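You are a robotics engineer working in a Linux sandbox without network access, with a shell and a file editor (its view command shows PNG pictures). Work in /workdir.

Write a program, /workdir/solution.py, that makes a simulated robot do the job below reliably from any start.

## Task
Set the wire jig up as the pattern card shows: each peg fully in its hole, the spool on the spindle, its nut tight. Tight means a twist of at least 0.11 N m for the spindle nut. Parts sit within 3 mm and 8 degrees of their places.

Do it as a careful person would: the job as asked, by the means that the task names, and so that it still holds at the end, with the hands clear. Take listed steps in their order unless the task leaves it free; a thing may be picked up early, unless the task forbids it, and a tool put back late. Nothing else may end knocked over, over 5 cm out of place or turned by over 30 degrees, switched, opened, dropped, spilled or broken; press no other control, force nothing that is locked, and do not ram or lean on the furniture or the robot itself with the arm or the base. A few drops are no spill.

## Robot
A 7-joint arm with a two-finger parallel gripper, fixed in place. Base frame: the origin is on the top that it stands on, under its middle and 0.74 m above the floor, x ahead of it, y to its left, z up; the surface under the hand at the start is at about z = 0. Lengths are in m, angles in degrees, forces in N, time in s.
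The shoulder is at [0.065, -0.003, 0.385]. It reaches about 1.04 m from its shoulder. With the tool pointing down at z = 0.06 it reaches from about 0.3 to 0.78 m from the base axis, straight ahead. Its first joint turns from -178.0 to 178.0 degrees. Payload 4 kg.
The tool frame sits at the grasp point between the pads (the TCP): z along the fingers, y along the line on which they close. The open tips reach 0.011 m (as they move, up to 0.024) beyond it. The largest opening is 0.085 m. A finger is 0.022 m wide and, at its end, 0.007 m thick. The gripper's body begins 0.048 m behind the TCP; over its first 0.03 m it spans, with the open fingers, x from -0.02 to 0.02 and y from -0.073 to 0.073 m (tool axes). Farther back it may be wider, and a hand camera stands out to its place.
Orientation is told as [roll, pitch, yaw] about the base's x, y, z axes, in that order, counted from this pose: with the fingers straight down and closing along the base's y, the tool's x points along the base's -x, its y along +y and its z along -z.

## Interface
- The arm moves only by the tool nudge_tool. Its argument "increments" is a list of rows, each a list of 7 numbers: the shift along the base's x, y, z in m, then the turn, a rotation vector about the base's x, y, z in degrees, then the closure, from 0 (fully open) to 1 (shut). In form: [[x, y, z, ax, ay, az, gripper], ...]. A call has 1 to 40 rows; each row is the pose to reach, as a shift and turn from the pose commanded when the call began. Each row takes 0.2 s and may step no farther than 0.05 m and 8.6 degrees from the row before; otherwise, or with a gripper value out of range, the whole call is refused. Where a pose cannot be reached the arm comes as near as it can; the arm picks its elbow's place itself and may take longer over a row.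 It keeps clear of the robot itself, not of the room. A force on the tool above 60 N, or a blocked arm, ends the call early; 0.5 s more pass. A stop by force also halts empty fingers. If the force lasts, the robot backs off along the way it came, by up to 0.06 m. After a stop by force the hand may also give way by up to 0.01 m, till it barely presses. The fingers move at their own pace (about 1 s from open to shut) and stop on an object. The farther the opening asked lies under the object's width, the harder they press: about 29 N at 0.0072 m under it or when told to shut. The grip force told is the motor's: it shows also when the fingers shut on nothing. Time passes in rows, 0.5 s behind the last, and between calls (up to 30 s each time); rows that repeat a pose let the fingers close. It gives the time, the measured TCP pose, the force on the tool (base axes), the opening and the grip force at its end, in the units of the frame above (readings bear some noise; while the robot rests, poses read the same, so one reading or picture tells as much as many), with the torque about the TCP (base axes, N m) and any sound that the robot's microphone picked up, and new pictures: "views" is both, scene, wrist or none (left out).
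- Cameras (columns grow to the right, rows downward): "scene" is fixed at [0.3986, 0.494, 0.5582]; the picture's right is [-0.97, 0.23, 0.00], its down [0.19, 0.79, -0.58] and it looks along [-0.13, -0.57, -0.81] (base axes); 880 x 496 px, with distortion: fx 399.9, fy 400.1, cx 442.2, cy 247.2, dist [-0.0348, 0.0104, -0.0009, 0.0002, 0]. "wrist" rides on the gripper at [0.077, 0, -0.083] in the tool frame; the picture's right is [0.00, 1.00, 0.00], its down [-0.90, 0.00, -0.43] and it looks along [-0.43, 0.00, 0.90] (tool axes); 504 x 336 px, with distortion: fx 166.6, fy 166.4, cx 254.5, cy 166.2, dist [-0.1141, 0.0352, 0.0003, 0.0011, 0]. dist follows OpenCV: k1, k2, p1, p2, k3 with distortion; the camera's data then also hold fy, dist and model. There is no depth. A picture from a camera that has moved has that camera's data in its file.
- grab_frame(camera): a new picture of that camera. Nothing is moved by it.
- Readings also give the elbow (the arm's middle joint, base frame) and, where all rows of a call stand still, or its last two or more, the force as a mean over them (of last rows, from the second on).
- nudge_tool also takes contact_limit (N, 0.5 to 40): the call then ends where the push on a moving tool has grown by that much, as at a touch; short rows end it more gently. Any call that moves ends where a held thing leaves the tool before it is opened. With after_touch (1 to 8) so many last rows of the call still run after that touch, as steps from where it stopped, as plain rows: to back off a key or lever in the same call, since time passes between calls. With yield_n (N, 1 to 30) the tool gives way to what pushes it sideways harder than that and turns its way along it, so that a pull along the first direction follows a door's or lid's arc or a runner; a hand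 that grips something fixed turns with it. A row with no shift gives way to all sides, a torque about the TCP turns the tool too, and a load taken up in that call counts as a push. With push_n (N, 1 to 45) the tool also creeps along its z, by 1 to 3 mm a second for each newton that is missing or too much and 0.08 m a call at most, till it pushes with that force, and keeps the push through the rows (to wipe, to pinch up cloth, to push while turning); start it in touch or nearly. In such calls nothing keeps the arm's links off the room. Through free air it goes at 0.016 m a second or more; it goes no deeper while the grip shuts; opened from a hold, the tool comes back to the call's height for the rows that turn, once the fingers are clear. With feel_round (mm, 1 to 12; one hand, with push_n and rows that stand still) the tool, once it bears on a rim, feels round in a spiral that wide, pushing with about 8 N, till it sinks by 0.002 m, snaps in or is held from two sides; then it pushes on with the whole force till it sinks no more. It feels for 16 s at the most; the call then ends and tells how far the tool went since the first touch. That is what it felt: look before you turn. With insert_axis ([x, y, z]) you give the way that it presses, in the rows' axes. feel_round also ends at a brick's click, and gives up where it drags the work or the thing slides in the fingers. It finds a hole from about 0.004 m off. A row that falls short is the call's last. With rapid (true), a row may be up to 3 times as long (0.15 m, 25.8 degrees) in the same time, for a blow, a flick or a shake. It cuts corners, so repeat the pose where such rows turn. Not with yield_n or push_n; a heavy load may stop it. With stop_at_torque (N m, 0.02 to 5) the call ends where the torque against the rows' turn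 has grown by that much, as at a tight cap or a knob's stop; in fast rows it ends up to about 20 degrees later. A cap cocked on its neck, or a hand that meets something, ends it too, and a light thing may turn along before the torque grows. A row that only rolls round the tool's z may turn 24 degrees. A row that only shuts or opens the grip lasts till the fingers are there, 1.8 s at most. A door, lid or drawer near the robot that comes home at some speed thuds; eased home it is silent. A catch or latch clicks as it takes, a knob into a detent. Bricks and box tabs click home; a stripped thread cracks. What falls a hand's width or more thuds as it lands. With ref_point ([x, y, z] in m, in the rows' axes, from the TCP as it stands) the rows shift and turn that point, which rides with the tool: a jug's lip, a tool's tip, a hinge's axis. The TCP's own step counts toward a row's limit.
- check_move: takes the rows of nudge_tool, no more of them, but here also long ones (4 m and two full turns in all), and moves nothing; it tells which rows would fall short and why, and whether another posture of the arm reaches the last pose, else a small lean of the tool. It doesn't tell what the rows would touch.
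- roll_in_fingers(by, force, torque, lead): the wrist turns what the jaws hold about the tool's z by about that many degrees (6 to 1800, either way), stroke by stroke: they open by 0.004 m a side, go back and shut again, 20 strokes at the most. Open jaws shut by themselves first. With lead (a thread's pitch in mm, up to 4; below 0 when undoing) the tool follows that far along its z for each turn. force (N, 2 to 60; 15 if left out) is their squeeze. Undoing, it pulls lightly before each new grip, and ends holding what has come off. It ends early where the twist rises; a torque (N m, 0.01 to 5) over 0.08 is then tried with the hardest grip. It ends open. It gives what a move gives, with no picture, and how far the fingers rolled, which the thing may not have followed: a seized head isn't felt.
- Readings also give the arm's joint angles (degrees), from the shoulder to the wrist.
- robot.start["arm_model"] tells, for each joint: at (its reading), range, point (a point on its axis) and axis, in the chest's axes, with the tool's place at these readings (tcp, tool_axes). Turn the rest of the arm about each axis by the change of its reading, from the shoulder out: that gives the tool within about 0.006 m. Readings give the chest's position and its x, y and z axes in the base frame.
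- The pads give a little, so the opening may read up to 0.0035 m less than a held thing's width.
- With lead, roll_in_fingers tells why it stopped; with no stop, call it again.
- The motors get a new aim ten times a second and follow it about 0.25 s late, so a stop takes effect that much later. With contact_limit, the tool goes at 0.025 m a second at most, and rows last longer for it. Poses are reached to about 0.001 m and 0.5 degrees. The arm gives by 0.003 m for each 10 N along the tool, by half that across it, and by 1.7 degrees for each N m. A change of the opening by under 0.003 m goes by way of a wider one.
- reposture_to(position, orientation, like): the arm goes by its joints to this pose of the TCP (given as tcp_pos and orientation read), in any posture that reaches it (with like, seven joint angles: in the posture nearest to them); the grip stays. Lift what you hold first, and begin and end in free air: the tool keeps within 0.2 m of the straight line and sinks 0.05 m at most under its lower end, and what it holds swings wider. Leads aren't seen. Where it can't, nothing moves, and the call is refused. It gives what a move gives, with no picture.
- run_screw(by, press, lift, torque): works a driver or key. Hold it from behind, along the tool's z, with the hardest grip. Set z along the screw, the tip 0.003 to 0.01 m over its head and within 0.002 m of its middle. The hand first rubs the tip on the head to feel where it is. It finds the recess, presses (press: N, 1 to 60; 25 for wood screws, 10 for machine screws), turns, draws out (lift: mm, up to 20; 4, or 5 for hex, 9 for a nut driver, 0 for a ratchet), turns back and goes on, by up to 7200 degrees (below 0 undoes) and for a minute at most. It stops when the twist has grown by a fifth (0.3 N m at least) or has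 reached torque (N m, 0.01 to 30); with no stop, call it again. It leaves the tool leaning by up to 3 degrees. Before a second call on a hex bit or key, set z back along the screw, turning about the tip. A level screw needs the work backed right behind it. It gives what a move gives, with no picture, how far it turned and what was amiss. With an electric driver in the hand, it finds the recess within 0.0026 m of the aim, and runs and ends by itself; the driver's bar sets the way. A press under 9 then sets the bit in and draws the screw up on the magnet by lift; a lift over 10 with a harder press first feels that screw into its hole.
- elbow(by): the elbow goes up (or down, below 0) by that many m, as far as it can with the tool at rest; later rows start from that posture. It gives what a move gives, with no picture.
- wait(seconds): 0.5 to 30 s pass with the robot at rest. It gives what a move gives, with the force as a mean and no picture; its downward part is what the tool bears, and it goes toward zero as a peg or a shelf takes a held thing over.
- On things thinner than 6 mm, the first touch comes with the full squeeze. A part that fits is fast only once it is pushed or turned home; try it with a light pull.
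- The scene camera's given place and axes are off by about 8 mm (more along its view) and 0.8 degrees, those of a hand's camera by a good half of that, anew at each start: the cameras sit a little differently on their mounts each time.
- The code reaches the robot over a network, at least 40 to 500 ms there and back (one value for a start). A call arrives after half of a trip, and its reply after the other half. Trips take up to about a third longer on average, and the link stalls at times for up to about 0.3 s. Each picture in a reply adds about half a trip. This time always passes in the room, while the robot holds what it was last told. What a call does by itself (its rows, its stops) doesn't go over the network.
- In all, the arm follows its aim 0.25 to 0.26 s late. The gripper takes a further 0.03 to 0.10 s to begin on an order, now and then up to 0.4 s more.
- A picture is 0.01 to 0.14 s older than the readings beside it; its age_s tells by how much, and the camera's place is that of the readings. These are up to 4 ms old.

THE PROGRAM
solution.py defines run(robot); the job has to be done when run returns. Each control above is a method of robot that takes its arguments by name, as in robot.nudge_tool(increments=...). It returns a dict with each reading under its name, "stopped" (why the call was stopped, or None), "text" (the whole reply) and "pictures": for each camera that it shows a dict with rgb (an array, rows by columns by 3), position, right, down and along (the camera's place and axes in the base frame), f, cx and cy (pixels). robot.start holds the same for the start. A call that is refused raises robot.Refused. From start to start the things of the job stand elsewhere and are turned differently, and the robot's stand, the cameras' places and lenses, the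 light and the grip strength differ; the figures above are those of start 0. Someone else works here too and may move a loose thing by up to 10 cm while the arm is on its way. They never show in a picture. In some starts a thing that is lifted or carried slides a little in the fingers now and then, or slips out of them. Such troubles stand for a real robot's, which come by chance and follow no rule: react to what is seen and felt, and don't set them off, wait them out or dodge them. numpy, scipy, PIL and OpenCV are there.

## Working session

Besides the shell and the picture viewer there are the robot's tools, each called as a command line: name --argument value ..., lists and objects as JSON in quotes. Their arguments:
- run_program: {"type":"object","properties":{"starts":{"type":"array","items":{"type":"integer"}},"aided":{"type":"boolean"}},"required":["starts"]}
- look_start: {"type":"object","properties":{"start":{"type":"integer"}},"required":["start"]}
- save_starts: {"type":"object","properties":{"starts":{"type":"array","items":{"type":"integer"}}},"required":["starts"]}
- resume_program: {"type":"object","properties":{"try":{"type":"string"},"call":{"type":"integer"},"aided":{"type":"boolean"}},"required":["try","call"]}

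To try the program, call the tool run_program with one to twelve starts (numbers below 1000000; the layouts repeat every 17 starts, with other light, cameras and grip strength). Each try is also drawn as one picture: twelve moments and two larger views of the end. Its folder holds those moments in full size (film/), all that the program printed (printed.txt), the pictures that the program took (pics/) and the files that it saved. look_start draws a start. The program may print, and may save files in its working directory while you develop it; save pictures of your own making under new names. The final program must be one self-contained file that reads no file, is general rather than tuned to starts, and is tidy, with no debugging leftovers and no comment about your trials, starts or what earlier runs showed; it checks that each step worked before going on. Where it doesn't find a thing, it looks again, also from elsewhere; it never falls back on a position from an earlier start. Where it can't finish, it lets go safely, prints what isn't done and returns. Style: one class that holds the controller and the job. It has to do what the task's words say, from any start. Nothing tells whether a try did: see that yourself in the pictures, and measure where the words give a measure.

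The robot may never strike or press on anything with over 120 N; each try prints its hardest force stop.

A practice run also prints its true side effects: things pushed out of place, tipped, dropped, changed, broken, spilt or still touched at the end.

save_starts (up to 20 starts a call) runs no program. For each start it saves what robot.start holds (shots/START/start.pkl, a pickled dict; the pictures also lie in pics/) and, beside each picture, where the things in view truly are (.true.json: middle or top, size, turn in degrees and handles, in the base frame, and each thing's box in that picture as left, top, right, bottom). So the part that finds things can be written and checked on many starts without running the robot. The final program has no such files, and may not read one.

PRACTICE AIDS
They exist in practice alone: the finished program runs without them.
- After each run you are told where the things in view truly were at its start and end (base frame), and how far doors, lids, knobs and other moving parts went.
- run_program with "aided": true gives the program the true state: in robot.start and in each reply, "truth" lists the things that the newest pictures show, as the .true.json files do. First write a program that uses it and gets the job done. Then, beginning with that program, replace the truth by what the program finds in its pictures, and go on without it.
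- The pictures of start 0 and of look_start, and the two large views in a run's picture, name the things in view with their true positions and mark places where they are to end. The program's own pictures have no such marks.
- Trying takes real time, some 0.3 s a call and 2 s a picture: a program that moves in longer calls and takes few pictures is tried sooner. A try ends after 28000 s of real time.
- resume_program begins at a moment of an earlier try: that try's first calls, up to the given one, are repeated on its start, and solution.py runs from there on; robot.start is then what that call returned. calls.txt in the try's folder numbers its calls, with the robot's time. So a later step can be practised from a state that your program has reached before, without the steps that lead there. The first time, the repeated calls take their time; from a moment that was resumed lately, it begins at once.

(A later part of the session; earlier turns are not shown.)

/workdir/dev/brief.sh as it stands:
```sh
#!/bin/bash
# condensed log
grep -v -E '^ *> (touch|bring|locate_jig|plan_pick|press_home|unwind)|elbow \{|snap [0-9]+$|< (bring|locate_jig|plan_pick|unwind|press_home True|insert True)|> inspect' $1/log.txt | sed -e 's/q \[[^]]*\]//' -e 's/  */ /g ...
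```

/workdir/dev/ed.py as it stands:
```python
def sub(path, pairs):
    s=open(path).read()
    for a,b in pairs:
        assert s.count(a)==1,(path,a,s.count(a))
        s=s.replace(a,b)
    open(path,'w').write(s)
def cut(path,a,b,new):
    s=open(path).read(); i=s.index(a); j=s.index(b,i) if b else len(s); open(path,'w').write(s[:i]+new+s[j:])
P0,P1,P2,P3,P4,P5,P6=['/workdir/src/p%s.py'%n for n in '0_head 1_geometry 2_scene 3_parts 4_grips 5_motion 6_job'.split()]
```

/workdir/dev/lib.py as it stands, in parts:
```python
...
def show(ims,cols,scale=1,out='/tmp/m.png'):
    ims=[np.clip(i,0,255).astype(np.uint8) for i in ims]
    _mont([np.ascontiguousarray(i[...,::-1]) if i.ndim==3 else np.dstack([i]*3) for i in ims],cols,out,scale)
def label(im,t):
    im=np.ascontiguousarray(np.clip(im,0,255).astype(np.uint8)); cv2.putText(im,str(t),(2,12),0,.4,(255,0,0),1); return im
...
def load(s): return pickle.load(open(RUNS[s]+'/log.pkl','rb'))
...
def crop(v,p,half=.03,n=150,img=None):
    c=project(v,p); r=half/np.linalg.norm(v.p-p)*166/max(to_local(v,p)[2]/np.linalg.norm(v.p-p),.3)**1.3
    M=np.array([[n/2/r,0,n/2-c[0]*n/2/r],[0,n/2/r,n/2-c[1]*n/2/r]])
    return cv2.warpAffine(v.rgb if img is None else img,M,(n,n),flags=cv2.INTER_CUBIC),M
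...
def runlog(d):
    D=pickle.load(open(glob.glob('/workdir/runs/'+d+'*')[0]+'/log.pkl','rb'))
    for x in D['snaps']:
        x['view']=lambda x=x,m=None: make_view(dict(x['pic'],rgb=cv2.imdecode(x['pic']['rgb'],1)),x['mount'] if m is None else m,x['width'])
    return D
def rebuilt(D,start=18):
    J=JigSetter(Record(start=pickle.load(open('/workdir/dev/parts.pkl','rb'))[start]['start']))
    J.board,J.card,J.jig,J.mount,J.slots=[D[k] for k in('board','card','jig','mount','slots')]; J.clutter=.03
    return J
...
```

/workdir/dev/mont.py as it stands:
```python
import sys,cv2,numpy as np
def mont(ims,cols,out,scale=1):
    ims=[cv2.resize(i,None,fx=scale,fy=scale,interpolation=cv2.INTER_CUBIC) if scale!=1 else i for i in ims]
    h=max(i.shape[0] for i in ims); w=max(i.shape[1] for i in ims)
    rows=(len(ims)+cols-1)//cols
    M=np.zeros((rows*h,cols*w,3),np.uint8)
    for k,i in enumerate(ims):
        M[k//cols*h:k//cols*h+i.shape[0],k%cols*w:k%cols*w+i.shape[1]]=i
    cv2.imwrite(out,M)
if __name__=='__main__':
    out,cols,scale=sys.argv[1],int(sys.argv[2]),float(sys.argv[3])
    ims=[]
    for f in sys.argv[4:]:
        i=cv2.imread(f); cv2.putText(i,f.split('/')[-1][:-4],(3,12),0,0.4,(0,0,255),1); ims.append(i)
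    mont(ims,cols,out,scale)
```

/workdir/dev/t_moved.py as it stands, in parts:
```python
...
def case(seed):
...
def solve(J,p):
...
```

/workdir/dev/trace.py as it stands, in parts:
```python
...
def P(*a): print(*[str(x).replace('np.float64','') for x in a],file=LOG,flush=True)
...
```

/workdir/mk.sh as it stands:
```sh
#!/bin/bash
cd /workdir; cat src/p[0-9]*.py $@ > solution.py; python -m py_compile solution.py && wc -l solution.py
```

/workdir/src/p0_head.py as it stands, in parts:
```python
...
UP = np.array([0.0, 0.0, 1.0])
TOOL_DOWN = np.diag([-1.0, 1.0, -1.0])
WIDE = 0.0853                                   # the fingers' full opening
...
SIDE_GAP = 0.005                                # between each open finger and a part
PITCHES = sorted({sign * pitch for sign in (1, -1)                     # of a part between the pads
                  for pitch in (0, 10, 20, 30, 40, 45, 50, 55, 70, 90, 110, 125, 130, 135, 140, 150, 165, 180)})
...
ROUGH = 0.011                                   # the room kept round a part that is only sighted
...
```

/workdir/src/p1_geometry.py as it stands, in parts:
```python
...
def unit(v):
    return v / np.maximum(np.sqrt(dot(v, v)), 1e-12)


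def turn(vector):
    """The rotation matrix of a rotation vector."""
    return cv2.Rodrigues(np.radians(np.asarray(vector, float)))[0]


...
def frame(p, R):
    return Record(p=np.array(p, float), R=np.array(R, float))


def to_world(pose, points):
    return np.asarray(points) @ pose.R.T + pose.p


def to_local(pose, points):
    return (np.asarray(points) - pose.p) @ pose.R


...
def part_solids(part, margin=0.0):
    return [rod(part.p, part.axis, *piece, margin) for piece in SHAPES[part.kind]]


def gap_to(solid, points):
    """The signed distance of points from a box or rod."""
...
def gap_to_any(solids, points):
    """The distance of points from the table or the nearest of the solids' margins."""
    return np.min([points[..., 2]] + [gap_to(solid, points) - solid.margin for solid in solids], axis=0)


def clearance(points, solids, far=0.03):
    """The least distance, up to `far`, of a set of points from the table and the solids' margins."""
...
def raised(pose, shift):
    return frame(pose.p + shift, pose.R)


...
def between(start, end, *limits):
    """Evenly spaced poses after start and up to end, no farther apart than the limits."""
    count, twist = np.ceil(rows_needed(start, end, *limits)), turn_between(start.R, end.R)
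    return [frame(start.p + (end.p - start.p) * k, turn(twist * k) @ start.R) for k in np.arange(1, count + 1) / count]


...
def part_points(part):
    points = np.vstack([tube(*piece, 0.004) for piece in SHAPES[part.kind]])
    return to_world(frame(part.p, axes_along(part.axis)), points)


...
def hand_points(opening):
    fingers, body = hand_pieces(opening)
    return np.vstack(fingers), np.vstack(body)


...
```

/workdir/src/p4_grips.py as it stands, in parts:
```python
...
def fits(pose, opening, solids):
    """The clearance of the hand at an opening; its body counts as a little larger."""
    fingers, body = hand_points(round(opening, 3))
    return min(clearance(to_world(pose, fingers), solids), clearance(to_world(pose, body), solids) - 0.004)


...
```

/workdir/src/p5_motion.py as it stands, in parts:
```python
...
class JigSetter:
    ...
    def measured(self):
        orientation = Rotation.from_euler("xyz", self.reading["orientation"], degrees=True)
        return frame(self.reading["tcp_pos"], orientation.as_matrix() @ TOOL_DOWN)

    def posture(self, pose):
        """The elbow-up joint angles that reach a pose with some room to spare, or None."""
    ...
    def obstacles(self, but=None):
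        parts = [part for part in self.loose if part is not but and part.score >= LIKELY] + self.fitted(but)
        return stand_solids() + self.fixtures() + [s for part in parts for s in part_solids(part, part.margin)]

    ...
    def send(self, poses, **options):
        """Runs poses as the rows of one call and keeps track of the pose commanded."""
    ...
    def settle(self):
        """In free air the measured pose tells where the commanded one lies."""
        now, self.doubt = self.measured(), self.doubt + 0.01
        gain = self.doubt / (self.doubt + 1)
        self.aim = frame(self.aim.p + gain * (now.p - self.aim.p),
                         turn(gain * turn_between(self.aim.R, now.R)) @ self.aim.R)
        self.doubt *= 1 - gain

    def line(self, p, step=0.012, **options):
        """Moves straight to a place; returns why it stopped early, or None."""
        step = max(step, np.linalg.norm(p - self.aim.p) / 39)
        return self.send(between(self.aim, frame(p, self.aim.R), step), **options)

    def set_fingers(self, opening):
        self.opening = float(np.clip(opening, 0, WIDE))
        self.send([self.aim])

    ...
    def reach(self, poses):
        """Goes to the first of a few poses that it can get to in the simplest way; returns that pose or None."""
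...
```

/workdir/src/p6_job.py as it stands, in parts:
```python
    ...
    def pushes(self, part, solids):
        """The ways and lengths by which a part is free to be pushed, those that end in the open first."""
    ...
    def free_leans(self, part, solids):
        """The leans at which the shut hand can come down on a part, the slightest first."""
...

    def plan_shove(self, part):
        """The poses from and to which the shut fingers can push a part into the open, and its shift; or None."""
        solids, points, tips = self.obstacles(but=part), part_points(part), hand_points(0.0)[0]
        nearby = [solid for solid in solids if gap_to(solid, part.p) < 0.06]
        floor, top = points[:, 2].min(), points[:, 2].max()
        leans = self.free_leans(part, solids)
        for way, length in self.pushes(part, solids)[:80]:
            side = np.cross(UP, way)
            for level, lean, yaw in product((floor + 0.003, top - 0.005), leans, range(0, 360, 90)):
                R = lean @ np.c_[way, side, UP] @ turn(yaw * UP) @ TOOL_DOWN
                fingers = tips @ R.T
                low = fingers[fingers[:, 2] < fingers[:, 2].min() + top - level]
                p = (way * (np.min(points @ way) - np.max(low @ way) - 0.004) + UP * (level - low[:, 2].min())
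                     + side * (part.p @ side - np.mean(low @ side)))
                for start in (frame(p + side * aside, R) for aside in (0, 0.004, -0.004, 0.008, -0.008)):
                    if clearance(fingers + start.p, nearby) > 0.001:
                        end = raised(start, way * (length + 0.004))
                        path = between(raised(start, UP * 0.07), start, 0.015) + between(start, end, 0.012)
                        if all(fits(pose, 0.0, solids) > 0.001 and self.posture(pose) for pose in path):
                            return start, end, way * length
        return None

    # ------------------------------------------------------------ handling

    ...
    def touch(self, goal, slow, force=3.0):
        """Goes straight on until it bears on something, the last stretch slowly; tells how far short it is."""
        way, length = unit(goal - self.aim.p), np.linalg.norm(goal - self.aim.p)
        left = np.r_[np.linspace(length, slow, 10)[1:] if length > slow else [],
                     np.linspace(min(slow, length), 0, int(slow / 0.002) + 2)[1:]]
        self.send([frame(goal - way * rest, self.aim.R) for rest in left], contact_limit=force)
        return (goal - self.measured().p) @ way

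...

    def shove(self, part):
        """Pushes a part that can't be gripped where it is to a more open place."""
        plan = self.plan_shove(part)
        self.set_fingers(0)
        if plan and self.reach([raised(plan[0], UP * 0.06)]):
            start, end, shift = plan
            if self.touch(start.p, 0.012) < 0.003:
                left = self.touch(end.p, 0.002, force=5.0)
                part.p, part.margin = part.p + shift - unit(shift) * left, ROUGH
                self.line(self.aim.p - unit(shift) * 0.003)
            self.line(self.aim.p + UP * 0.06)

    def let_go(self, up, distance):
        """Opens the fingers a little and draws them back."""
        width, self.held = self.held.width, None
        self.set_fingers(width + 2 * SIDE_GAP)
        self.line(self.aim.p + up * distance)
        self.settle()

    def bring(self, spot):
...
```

```bash
cd /workdir && python - <<'E'
import pickle, numpy as np
S=pickle.load(open('shots/192/start.pkl','rb'))
def plain(x):
    if isinstance(x,dict): return {k:plain(v) for k,v in x.items()}
    return np.asarray(x).tolist() if isinstance(x,(list,tuple,np.ndarray)) else x
keep={k:plain(S[k]) for k in('arm_model','chest position','chest axes','tcp_pos','orientation')}
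open('dev/resume192.py','w').write('''

START0=%r
_init=JigSetter.__init__
def init(self,robot):
    _init(self,Record(start=START0)); self.robot,self.reading=robot,robot.start; self.aim=self.measured()
    self.opening=robot.start['gripper_width']; self.line(self.aim.p+UP*.1); self.set_fingers(WIDE)
    robot.start['pictures']=robot.grab_frame(camera='scene')['pictures']
JigSetter.__init__=init
def inject(J,robot,P):
    f=J.find_fixtures
    def g():
        f(); T=robot.grab_frame(camera='scene')['truth']+robot.grab_frame(camera='wrist')['truth']
        for s in J.slots: s.filled=any(t['name']==s.kind and np.linalg.norm(to_world(J.jig,s.place)-t['centre'])<.009 for t in T)
        P('FILLED',[s.filled for s in J.slots])
    J.find_fixtures=g
'''%keep)
E
./mk.sh dev/trace.py dev/resume192.py
```

```text
1938 solution.py
```

resume_program --try "020_start192" --call 353 --aided true

```text
start 192: the program ran to its end; ended at 2853 s after 1064 calls; force stops 0; side effects: none; picture: runs/023_start192/film.png
truly, at the start (base frame, m): wire jig middle [0.49, 0.156, 0.035], turned -135.0 degrees; large former middle [0.73, 0.428, 0.016], turned -54.0 degrees; large former middle [0.706, 0.341, 0.025], turned 72.0 degrees; medium former middle [0.57, 0.45, 0.016], turned 76.0 degrees; medium former middle [0.414, 0.276, 0.016], turned -40.0 degrees; brass peg middle [0.664, 0.474, 0.016], turned 118.0 degrees; brass peg middle [0.627, 0.212, 0.03], turned -179.0 degrees; brass peg middle [0.788, 0.293, 0.006], turned 45.0 degrees; brass peg middle [0.675, 0.182, 0.016], turned 175.0 degrees; brass peg middle [0.61, 0.432, 0.016], turned 109.0 degrees; copper spool middle [0.349, -0.014, 0.023], turned 179.0 degrees; spindle nut middle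 [0.33, 0.197, 0.007], turned 146.0 degrees; jig parts board middle [0.513, 0.18, 0.013], turned -135.0 degrees
truly, at the end (base frame, m): wire jig middle [0.489, 0.155, 0.035], turned -135.0 degrees; large former middle [0.556, 0.193, 0.039], turned -169.0 degrees; large former middle [0.499, 0.136, 0.039], turned 20.0 degrees; medium former middle [0.457, 0.179, 0.039], turned 65.0 degrees; medium former middle [0.513, 0.235, 0.039], turned -55.0 degrees; brass peg middle [0.47, 0.221, 0.039], turned 154.0 degrees; brass peg middle [0.499, 0.193, 0.039], turned -173.0 degrees; brass peg middle [0.763, 0.198, 0.006], turned 176.0 degrees; brass peg middle [0.484, 0.176, 0.04], turned 143.0 degrees; brass peg middle [0.527, 0.164, 0.039], turned 94.0 degrees; copper spool middle [0.446, 0.083, 0.033], turned 163.0 degrees; spindle nut middle [0.446, 0.084, 0.053], turned 124.0 degrees; jig parts board middle [0.513, 0.179, 0.013], turned -135.0 degrees; jig pattern card middle [0.684, -0.036, 0.133], turned -127.0 degrees
Setback: no grip was found on the brass peg.
Setback: no grip was found on the brass peg.
Setback: no grip was found on the brass peg.
Setback: no grip was found on the brass peg.
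Setback: no grip was found on the brass peg.
Setback: no grip was found on the brass peg.
Setback: no grip was found on the brass peg.
Setback: no grip was found on the brass peg.
Setback: no grip was found on the brass peg.
Setback: no grip was found on the brass peg.
Setback: no grip was found on the brass peg.
Setback: no grip was found on the brass peg.
Setback: no grip was found on the brass peg.
Setback: no grip was found on the brass peg.
Setback: no grip was found on the brass peg.
Setback: no grip was found on the brass peg.
Setback: no grip was found on the brass peg.
Setback: no grip was found on the brass peg.
Setback: no grip was found on the brass peg.
Setback: no grip was found on the brass peg.
Setback: no grip was found on the brass peg.
Setback: no grip was found on the brass peg.
Setback: no grip was found on the brass peg.
Setback: no grip was found on the brass peg.
Setback: no grip was found on the brass peg.
Setback: no grip was found on the brass peg.
Setback: no grip was found on the brass peg.
Setback: no grip was found on the brass peg.
Setback: no grip was found on the brass peg.
Setback: no grip was found on the brass peg.
Setback: no grip was found on the brass peg.
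Setback: no grip was found on the brass peg.
Not done: brass peg in C1; brass peg in E1
```

```bash
cd /workdir && ./mk.sh; dev/brief.sh runs/023_start192 140 | grep -v "reposture\|swing_to\|recover\|label" | sed -n 6,50p; grep -c "> shove" runs/023_start192/log.txt; grep -A4 "> shove" runs/023_start192/log.txt | grep -c "< touch"
```

```text
1844 solution.py
 > calibrate @783/11
 < calibrate None [513. 179.5 33.9] [-0.7 -0.1 -1.1][-4.9 3. -2.3 0.2 0.1 0.8 -0.5 -0.8 -1.8] 12s
 < find_fixtures None ['bD3', 'bD5', 'lB3', 'lF3', 'mB6', 'mF6', 'bD7', 'bC1', 'bE1', 'sle', 'nle'] 24s
FILLED [True, False, False, True, True, True, False, False, False, False, False]
 > survey @806/26
 < survey None b0.70 b0.63 b0.56 s0.69 n0.77 15s
 < inspect brass peg[621. 200.1 25.7] 0.85 err [ 0.2 -0.1 -0.6] tilt 54/48 8s
 > pick brass peg[621. 200.1 25.7] 0.36 brass peg[-5. 0. 19.2] 0.00 @838/50
 seen_at 0.85 brass peg
 < touch 0.0003 F [0.0, -0.6, 2.2] 1s
 < pick None held [-4.9 0. 19.2] pitch 30 w 0.0120 7s
 > insert brass peg in D5 @854/57
 > line_up brass peg in D5 @854/57
 snap 25 in hand err [-0. -0.8 -0.8] tilt 0/5
 < line_up True 2s
 < touch 0.0063 F [0.7, 0.8, 1.1] 3s
 > is_seated brass peg in D5 @865/64
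 < touch 0.0097 F [-0.8, -0.2, -0.9] 2s
 < press_home -0.0003 4s
 < is_seated True 4s
 < inspect brass peg[635.4 479. 6. ] 1.09 err [-1.2 -1. 0. ] tilt 90/90 7s
 > pick brass peg[635.4 479. 6. ] 0.36 brass peg[-4. 0. 26.2] 0.00 @883/75
 seen_at 0.78 brass peg
 < touch -0.0011 F [0.0, 0.0, -0.6] 1s
 < pick None held [-3.1 0. 26.3] pitch 40 w 0.0114 6s
 > insert brass peg in D7 @898/81
 > line_up brass peg in D7 @898/81
 snap 30 in hand err [ 0.1 -0.2 1.3] tilt 0/0
 < line_up True 5s
 < touch 0.0055 F [-0.4, 0.6, 0.3] 3s
 > is_seated brass peg in D7 @914/90
 < touch 0.0099 F [0.4, 0.6, 0.2] 2s
 < press_home -0.0001 4s
 < is_seated True 4s
 < inspect brass peg[762.1 192. 6. ] 1.07 err [-0.5 -0.5 0. ] tilt 90/90 7s
 < inspect brass peg[762. 192.3 6. ] 0.93 err [-0.6 -0.2 0. ] tilt 90/90 6s
 > shove brass peg[762. 192.3 6. ] 0.36 @946/114
 < inspect brass peg[761.9 192. 6. ] 1.11 err [-0.7 -0.5 0. ] tilt 90/90 7s
 > shove brass peg[761.9 192. 6. ] 0.36 @981/134
 < inspect brass peg[762. 192.1 6. ] 1.08 err [-0.7 -0.4 0. ] tilt 90/90 7s
 > shove brass peg[762. 192.1 6. ] 0.36 @1008/151
 > survey @1031/162
 < survey None l0.22 b0.51 s0.73 n0.80 16s
 > survey_jig @1052/179
 < survey_jig None l0.70[-65. 5. 14.]90 b0.69[ 28. -18. 6.]90 TRUE l[-60. 8. 14.]90 b[ 22. -19. 6.]89 30s
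29
8
```

```bash
cd /workdir && grep -v "reposture\|swing_to\|recover\|label\|elbow" runs/023_start192/log.txt | grep -A5 "> shove" | grep "shove\|touch" | sed 's/  */ /g' | cut -c1-90 | grep -v "> touch" | awk '/shove/{printf "\n%s",$0;next}{printf "%s",$0}' | grep -v "\[76" | cut -c1-170; grep -c "shove brass peg\[76" runs/023_start192/log.txt; cat > /tmp/v2.py <<'E'
exec(open('/workdir/dev/lib.py').read())
D=runlog('023_start192'); T=np.array([.484,.176,.04]); c=[]
for x in D['snaps']:
    if x['stack'][-1:]==['inspect'] and np.linalg.norm(x['hand'].p-T)<.16: c.append(x)
show([label(np.ascontiguousarray(crop(x['view'](),T,.07,260)[0]).astype(np.uint8),'%.0f'%x['clock']) for x in c[-6:-2]],4)
E
python /tmp/v2.py
```

```text
 > shove brass peg[480.4 172.3 40. ] 0.36 @1338/375
 > shove brass peg[480.2 172.7 39.8] 0.36 @1548/544 < touch 0.0002 F [-0.8, -0.2, 0.4] 2s < touch 0.0003 F [0.9, -0.3, 0.0] 1s
 > shove brass peg[481. 172.4 39.8] 0.36 @1738/678
 > shove brass peg[480. 171.4 40. ] 0.36 @2297/1111 < touch -0.0000 F [0.4, 0.1, -1.2] 1s < touch 0.0000 F [0.1, 0.5, 0.1] 1s
 > shove brass peg[479.5 171.7 39.9] 0.36 @2474/1227 < touch -0.0000 F [0.0, 0.2, -0.1] 1s < touch 0.0004 F [0.7, -0.2, 0.0] 1s
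 > shove brass peg[479.5 171.7 39.8] 0.36 @2638/1328 < touch 0.0005 F [-0.1, 1.3, -0.5] 1s < touch 0.0004 F [0.0, 0.0, 0.4] 1s
23
```

View /tmp/m.png

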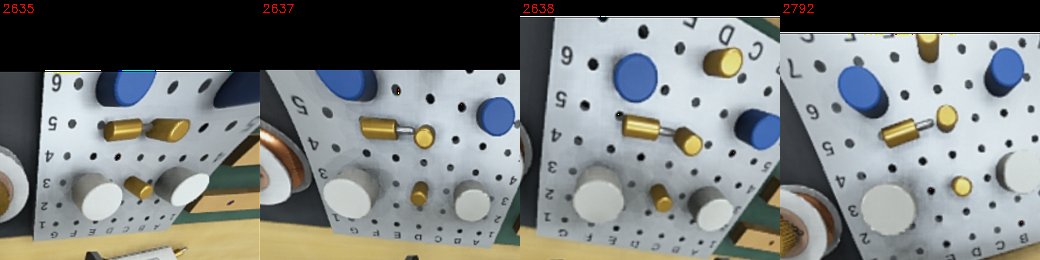

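```bash
cd /workdir && cat > dev/t_two.py <<'E'
import sys; sys.argv=['x','0','0']
exec(open('/workdir/dev/t_moved.py').read())
import copy
if not os.path.exists('/workdir/dev/two.pkl'):
    D=runlog('023_start192'); pickle.dump({k:D[k] for k in('board','card','jig','mount','slots')},open('/workdir/dev/two.pkl','wb'))
def two(k):
    J=rebuilt(pickle.load(open('/workdir/dev/two.pkl','rb')))
    p,c=[([.762,.1921,.006],[.7628,.1976,.006]),([.4797,.1718,.040],[.484,.1755,.040])][k]
    p=Record(kind='brass peg',p=np.array(p),axis=unit(np.array(c)-p),margin=.0015,score=1); J.loose=[p]; return J,p
E
cat > /tmp/w6.py <<'E'
exec(open('/workdir/dev/t_two.py').read())
J,p=two(1); print(to_local(J.jig,p.p),p.axis@J.jig.R)
for sb in (0,6,10):
    J.setbacks=sb; t=time.time(); pl=J.plan_shove(p)
    if pl:
        s,e,sh=pl; print(sb,'way',np.round(sh@J.jig.R*1e3),'tip',np.round(to_local(J.jig,s.p+s.R[:,2]*.024)*1e3),'z',np.round(s.R[:,2]@J.jig.R,2),'gaps',[round(1e3*gap_to_any(part_solids(p),to_world(q,hand_points(0.)[0])).min(),1) for q in [s]+between(s,e,.004)],'%.0fs'%(time.time()-t))
    else: print(sb,None)
J,p=two(0); print(to_local(J.card,p.p),len(J.free_leans(p,J.obstacles(but=p))),len(J.pushes(p,J.obstacles(but=p))))
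E
python /tmp/w6.py
```

```text
[ 0.028 -0.018  0.007] [-0.997  0.073 -0.004]
0 way [-9.  5. -0.] tip [ 61. -20.  14.] z [ 0.5   0.09 -0.86] gaps [np.float64(5.2), np.float64(2.9), np.float64(0.7), np.float64(-1.0), np.float64(-1.1)] 25s
6 way [-9.  5. -0.] tip [ 61. -20.  14.] z [ 0.5   0.09 -0.86] gaps [np.float64(5.2), np.float64(2.9), np.float64(0.7), np.float64(-1.0), np.float64(-1.1)] 30s
10 way [-9.  5. -0.] tip [ 61. -20.  14.] z [ 0.5   0.09 -0.86] gaps [np.float64(5.2), np.float64(2.9), np.float64(0.7), np.float64(-1.0), np.float64(-1.1)] 12s
[-0.165 -0.116 -0.022] 18 162
```

```bash
cd /workdir && cp -r src /tmp/src_v5 && cat > /tmp/e6.py <<'E'
exec(open('dev/ed.py').read())
cut(P6,'    def plan_shove(self, part):','    # ------------------------------------------------------------ handling','''    def plan_shove(self, part):
        """How the shut fingers can move a part into the open: (first pose, shift, whether from on top); or None."""
        solids, tips = self.obstacles(but=part), hand_points(0.0)[0]
        nearby = [solid for solid in solids if gap_to(solid, part.p) < 0.06]
        pushes, leans = self.pushes(part, solids)[:80], self.free_leans(part, solids)
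        for (way, length), lean, yaw in product(pushes, leans, range(0, 360, 90)):
            R = lean @ np.c_[way, np.cross(UP, way), UP] @ turn(yaw * UP) @ TOOL_DOWN
            fingers = tips @ R.T
            for p, on_top in shove_starts(part, way, fingers):
                if clearance(fingers + p, nearby) > 0.001:
                    start, shift = frame(p, R), way * (length + SHOVE_GAP * (not on_top))
                    path = between(raised(start, UP * 0.07), start, 0.015) + between(start, raised(start, shift), 0.006)
                    if all(fits(pose, 0.0, solids) > 0.001 and self.posture(pose) for pose in path[::-1]):
                        return start, shift, on_top
        return None

''')
cut(P6,'    def shove(self, part):','    def let_go(','''    def shove(self, part):
        """Pushes or slides a part that can't be gripped where it is to a more open place."""
        plan = self.plan_shove(part)
        self.set_fingers(0)
        if not plan or not self.reach([raised(plan[0], UP * 0.06)]):
            return
        start, shift, on_top = plan
        overshoot = 0.004 * on_top
        if abs(self.touch(start.p - UP * overshoot, 0.012) - overshoot) < 0.003:
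            if on_top:
                self.line(self.aim.p + shift, step=0.003, push_n=3, insert_axis=(-UP).tolist())
            else:
                self.touch(start.p + shift, 0.002, force=5.0)
            part.p, part.margin = part.p + (self.measured().p - start.p) * [1, 1, 0], ROUGH
            self.line(self.aim.p + (UP if on_top else -unit(shift)) * 0.003)
        self.line(self.aim.p + UP * 0.06)
        self.settle()

''')
s=open(P4).read().rstrip('\n')+'''


def shove_starts(part, way, fingers):
    """Yields (TCP place, whether on top) from which the shut fingers can move a part along a way.

    They push it from behind or, unless it would roll away under them, bear on it and slide it.
    """
    points, side = part_points(part), np.cross(UP, way)
    floor, top, lowest = points[:, 2].min(), points[:, 2].max(), fingers[:, 2].min()
    advances = np.arange(0.008, 0.021, 0.004)[:, None, None] * way
    for level in (floor + 0.003, top - 0.005):
        low = fingers[fingers[:, 2] < lowest + top - level]
        behind = (way * (np.min(points @ way) - np.max(low @ way) - SHOVE_GAP) + UP * (level - lowest)
                  + side * (part.p @ side - np.mean(low @ side)))
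        for p in (behind + side * aside for aside in (0, 0.004, -0.004, 0.008, -0.008)):
            if gap_to(part_solids(part)[0], low + p + advances).min() < -0.0025:
                yield p, False
    sole = fingers[fingers[:, 2] < lowest + 0.001]
    if len(sole) > 2 and (abs(part.axis[2]) > 0.97 or abs(part.axis @ way) > 0.95):
        over = np.r_[part.p[:2], top] - sole.mean(axis=0)
        yield from ((over + side * share * np.ptp(sole @ side), True) for share in (0, 0.25, -0.25))


'''
open(P4,'w').write(s)
sub(P0,[('''PITCHES = sorted(''','''SHOVE_GAP = 0.004                               # between the shut fingers and a part before they push it
PITCHES = sorted(''')])
E
python /tmp/e6.py; ./mk.sh; awk 'length>120 {print FILENAME":"FNR": "length}' src/*.py; sed -i 's/pl\[2\]/pl[1]/g; s/log.append(.%s(%.0fs).%(pl and /log.append(("T" if pl and pl[2] else "")+"%s(%.0fs)"%(pl and /' dev/t_moved.py; grep -n "log.append" dev/t_moved.py; cat > /tmp/w7.py <<'E'
import sys; which=sys.argv[1]
exec(open('/workdir/dev/t_two.py').read())
for J,p,*_ in ([two(0),two(1)] if which=='a' else [case(18),case(90)]):
    p0=p.p; print(p.kind,solve(J,p),to_local(J.jig,p0),to_local(J.jig,p.p),flush=True)
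E
(timeout 560 python /tmp/w7.py a & timeout 560 python /tmp/w7.py b; wait)
```

```text
1866 solution.py
28:        J.setbacks+=1; t=time.time(); pl=J.plan_shove(p); log.append(("T" if pl and pl[2] else "")+"%s(%.0fs)"%(pl and round(1e3*np.linalg.norm(pl[1])),time.time()-t))
medium former (True, ['T60(1s)']) [-0.229 -0.278 -0.024] [-0.173 -0.301 -0.023]
brass peg (True, ['T30(1s)']) [-0.186  0.167 -0.029] [-0.212  0.152 -0.029]
brass peg (True, ['T30(0s)']) [ 0.028 -0.018  0.007] [ 0.057 -0.026  0.007]
medium former (False, ['34(3s)', '24(2s)', 'None(2s)']) [ 0.193  0.349 -0.024] [ 0.244  0.377 -0.024]
```

```bash
cd /workdir && ./mk.sh dev/trace.py dev/resume192.py
```

```text
1960 solution.py
```

resume_program --try "020_start192" --call 353 --aided true

```text
start 192: the program ran to its end; ended at 2333 s after 846 calls; force stops 0; side effects: none; picture: runs/024_start192/film.png
truly, at the start (base frame, m): wire jig middle [0.49, 0.156, 0.035], turned -135.0 degrees; large former middle [0.73, 0.428, 0.016], turned -54.0 degrees; large former middle [0.706, 0.341, 0.025], turned 72.0 degrees; medium former middle [0.57, 0.45, 0.016], turned 76.0 degrees; medium former middle [0.414, 0.276, 0.016], turned -40.0 degrees; brass peg middle [0.664, 0.474, 0.016], turned 118.0 degrees; brass peg middle [0.627, 0.212, 0.03], turned -179.0 degrees; brass peg middle [0.788, 0.293, 0.006], turned 45.0 degrees; brass peg middle [0.675, 0.182, 0.016], turned 175.0 degrees; brass peg middle [0.61, 0.432, 0.016], turned 109.0 degrees; copper spool middle [0.349, -0.014, 0.023], turned 179.0 degrees; spindle nut middle [0.33, 0.197, 0.007], turned 146.0 degrees; jig parts board middle [0.513, 0.18, 0.013], turned -135.0 degrees
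truly, at the end (base frame, m): wire jig middle [0.49, 0.156, 0.035], turned -135.0 degrees; large former middle [0.556, 0.194, 0.039], turned -140.0 degrees; large former middle [0.5, 0.138, 0.039], turned -39.0 degrees; medium former middle [0.457, 0.18, 0.039], turned 65.0 degrees; medium former middle [0.514, 0.236, 0.039], turned -55.0 degrees; brass peg middle [0.471, 0.222, 0.039], turned 151.0 degrees; brass peg middle [0.5, 0.194, 0.039], turned -171.0 degrees; brass peg middle [0.57, 0.152, 0.039], turned -129.0 degrees; brass peg middle [0.541, 0.123, 0.039], turned 42.0 degrees; brass peg middle [0.528, 0.165, 0.039], turned 94.0 degrees; copper spool middle [0.446, 0.085, 0.033], turned -166.0 degrees; spindle nut middle [0.446, 0.085, 0.053], turned 122.0 degrees; jig parts board middle [0.513, 0.18, 0.013], turned -135.0 degrees; jig pattern card middle [0.684, -0.036, 0.133], turned -127.0 degrees
Setback: no grip was found on the brass peg.
Setback: no grip was found on the brass peg.
Setback: no grip was found on the brass peg.
Setback: no grip was found on the brass peg.
Setback: no grip was found on the brass peg.
Setback: no grip was found on the brass peg.
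Setback: no grip was found on the brass peg.
Setback: no grip was found on the brass peg.
Setback: no grip was found on the brass peg.
Setback: no grip was found on the brass peg.
Setback: no grip was found on the brass peg.
Setback: no grip was found on the brass peg.
Setback: no grip was found on the brass peg.
Setback: no grip was found on the brass peg.
The jig is set up as the card shows.
```

```bash
cd /workdir && ./mk.sh; python - <<'E'
import re
L=[re.sub(r' +',' ',l.strip()) for l in open('runs/024_start192/log.txt')]
for i,l in enumerate(L):
    if l.startswith('> shove'):
        out=[l[8:]]
        for m in L[i+1:]:
            if m.startswith('> recover'): break
            if m.startswith('< touch') or m.startswith('* nudge'): out.append(re.sub(r'q \[.*?\]','',m)[:130])
        print(' | '.join(out))
    elif l.startswith('> pick') or l.startswith('> set_down'): print(l[:48])
E
```

```text
1866 solution.py
> pick brass peg[620.6 201. 27.3] 0.36 brass peg
> pick brass peg[635.6 479.5 6. ] 0.36 brass peg
brass peg[762.3 191.9 6. ] 0.36 @978/136
brass peg[762.5 192.1 6. ] 0.36 @1013/157
brass peg[762.4 191.9 6. ] 0.36 @1040/175
> pick large former[561.8 222.1 48.3] 0.36 large
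brass peg[762.4 191.8 6. ] 0.36 @1214/302
brass peg[762.6 191.9 6. ] 0.36 @1247/324
brass peg[762.5 192.1 6. ] 0.36 @1279/344
brass peg[479.5 173. 40.1] 0.36 @1371/405 | < touch 0.0035 F [-0.1, -1.1, 0.6] 2s | * nudge_tool {} [440.4 125.7 56.3] F [0.0, 0.0, 0.1]  None
brass peg[761.8 191.9 6. ] 0.36 @1413/428
brass peg[762.4 192. 6. ] 0.36 @1445/448
brass peg[762.4 192.3 6. ] 0.36 @1470/462 | < touch 0.0033 F [0.3, -0.6, 1.4] 2s | * nudge_tool {} [768.8 221.2 31.1] F [-0.8, 1.1, -0.1]  None
brass peg[475.9 168.9 39.4] 0.36 @1546/517 | < touch 0.0043 F [0.6, 0.6, -0.6] 2s | * nudge_tool {} [437.8 123.1 61. ] F [-0.2, 0.1, 0.8]  None
> pick brass peg[756. 213.4 6. ] 0.36 brass peg[
> set_down @1632/563
> pick brass peg[424.9 348.8 6. ] 0.36 brass peg
> pick brass peg[462.4 154.5 39.5] 0.36 brass pe
> set_down @1776/651
> pick brass peg[382.1 304.3 6. ] 0.36 brass peg
> pick spool[348.7 -14.1 23. ] 0.36 spool[ 0. 0.
> pick nut[329.1 196.4 9. ] 0.36 nut[ 0. 0. 19.7
> pick large former[497.6 133.9 54.4] 0.36 large
```

```bash
cd /workdir && cat > /tmp/e7.py <<'E'
exec(open('dev/ed.py').read())
sub(P6,[('''                self.line(self.aim.p + shift, step=0.003, push_n=3, insert_axis=(-UP).tolist())
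''','''                stroke = [self.aim] * 5 + between(self.aim, raised(self.aim, shift), 0.002)[:35]
                self.send(stroke, push_n=4, insert_axis=(-UP).tolist())
''')])
sub(P4,[('''        yield from ((over + side * share * np.ptp(sole @ side), True) for share in (0, 0.25, -0.25))
''','''        for ahead, share in product((0, 0.005), (0, 0.25, -0.25)):
            yield over + way * ahead + side * share * np.ptp(sole @ side), True
''')])
E
python /tmp/e7.py; ./mk.sh; cat > /tmp/w8.py <<'E'
import sys; k=int(sys.argv[1])
exec(open('/workdir/dev/t_two.py').read())
D=runlog('024_start192'); r=np.random.default_rng(1)
for n in range(5):
    J,p=two(k); J.card,J.board=D['card'],D['board']; p.p=p.p+r.normal(size=3)*[.0004,.0004,0]; p.axis=turn(r.normal()*3*UP)@p.axis; J.setbacks=n
    t=time.time(); pl=J.plan_shove(p)
    print(k,np.round(to_local(J.card,p.p)*1e3),pl and (np.round(pl[1]*1e3),pl[2],np.round(pl[0].R[2],2),np.round(pl[0].R[:,2]@unit(pl[1]),2)),'%.0fs'%(time.time()-t),flush=True)
E
(timeout 560 python /tmp/w8.py 0 & timeout 560 python /tmp/w8.py 1; wait) | sed 's/array//g; s/np.float64//g' | sort
```

```text
1868 solution.py
0 [-164. -116.  -21.] (([ 8., 29.,  0.]), True, ([ 0.13, -0.22, -0.97]), (-0.13)) 0s
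0 [-164. -116.  -22.] (([ 8., 29.,  0.]), True, ([ 0.13, -0.22, -0.97]), (-0.13)) 0s
0 [-164. -116.  -22.] (([ 8., 29.,  0.]), True, ([ 0.13, -0.22, -0.97]), (-0.13)) 0s
0 [-165. -116.  -22.] (([ 8., 29.,  0.]), True, ([ 0.13, -0.22, -0.97]), (-0.13)) 0s
0 [-165. -116.  -22.] (([ 8., 29.,  0.]), True, ([ 0.13, -0.22, -0.97]), (-0.13)) 1s
1 [  19. -194.  182.] (([-26., -15.,   0.]), True, ([-0.25,  0.07, -0.97]), (-0.07)) 0s
1 [  19. -194.  182.] (([-26., -15.,   0.]), True, ([-0.25,  0.07, -0.97]), (-0.07)) 0s
1 [  19. -194.  182.] (([-26., -15.,   0.]), True, ([-0.25,  0.07, -0.97]), (-0.07)) 0s
1 [  20. -194.  182.] (([-26., -15.,   0.]), True, ([-0.25,  0.07, -0.97]), (-0.07)) 0s
1 [  20. -194.  182.] (([-26., -15.,   0.]), True, ([-0.25,  0.07, -0.97]), (-0.07)) 0s
```

```bash
cd /workdir && ./mk.sh dev/trace.py dev/resume192.py; cat > dev/shoves.py <<'E'
import re,sys
L=[re.sub(r' +',' ',l.strip()) for l in open(sys.argv[1]+'/log.txt')]
for i,l in enumerate(L):
    if l.startswith('> shove'):
        out=[l[8:]]
        for m in L[i+1:]:
            if m.startswith('> recover'): break
            if m.startswith('< touch') or m.startswith('* nudge'): out.append(re.sub(r'q \[.*?\]','',m)[:130])
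        print(' | '.join(out))
    elif l.startswith('> pick'): print(l[:42])
E
```

```text
1962 solution.py
```

resume_program --try "020_start192" --call 353 --aided true

```text
start 192: the program ran to its end; ended at 1857 s after 606 calls; force stops 0; side effects: none; picture: runs/025_start192/film.png
truly, at the start (base frame, m): wire jig middle [0.49, 0.156, 0.035], turned -135.0 degrees; large former middle [0.73, 0.428, 0.016], turned -54.0 degrees; large former middle [0.706, 0.341, 0.025], turned 72.0 degrees; medium former middle [0.57, 0.45, 0.016], turned 76.0 degrees; medium former middle [0.414, 0.276, 0.016], turned -40.0 degrees; brass peg middle [0.664, 0.474, 0.016], turned 118.0 degrees; brass peg middle [0.627, 0.212, 0.03], turned -179.0 degrees; brass peg middle [0.788, 0.293, 0.006], turned 45.0 degrees; brass peg middle [0.675, 0.182, 0.016], turned 175.0 degrees; brass peg middle [0.61, 0.432, 0.016], turned 109.0 degrees; copper spool middle [0.349, -0.014, 0.023], turned 179.0 degrees; spindle nut middle [0.33, 0.197, 0.007], turned 146.0 degrees; jig parts board middle [0.513, 0.18, 0.013], turned -135.0 degrees
truly, at the end (base frame, m): wire jig middle [0.488, 0.156, 0.035], turned -135.0 degrees; large former middle [0.555, 0.194, 0.039], turned -170.0 degrees; large former middle [0.497, 0.137, 0.039], turned -10.0 degrees; medium former middle [0.456, 0.18, 0.039], turned 65.0 degrees; medium former middle [0.512, 0.236, 0.039], turned -56.0 degrees; brass peg middle [0.569, 0.151, 0.039], turned 52.0 degrees; brass peg middle [0.498, 0.194, 0.039], turned -171.0 degrees; brass peg middle [0.47, 0.222, 0.039], turned -168.0 degrees; brass peg middle [0.54, 0.123, 0.039], turned 42.0 degrees; brass peg middle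 [0.526, 0.165, 0.039], turned 93.0 degrees; copper spool middle [0.444, 0.085, 0.033], turned -167.0 degrees; spindle nut middle [0.444, 0.084, 0.053], turned 123.0 degrees; jig parts board middle [0.513, 0.18, 0.013], turned -135.0 degrees; jig pattern card middle [0.684, -0.036, 0.133], turned -127.0 degrees
Setback: no grip was found on the brass peg.
Setback: no grip was found on the brass peg.
Setback: no grip was found on the brass peg.
Setback: no grip was found on the brass peg.
The jig is set up as the card shows.
```

```bash
cd /workdir && cat mk.sh && ./mk.sh && wc -l solution.py && grep -n -i -E "truth|pickle|open\(|trace" solution.py; python -c "import ast;ast.parse(open('solution.py').read())"; md5sum solution.py; cp solution.py /tmp/final_v3.py; cmp solution.py /tmp/final_v2.py
```

```text
#!/bin/bash
cd /workdir; cat src/p[0-9]*.py $@ > solution.py; python -m py_compile solution.py && wc -l solution.py
1868 solution.py
1868 solution.py
ec96caf5cc69833a1953bb0cef1a62e5  solution.py
solution.py /tmp/final_v2.py differ: byte 1629, line 37
```

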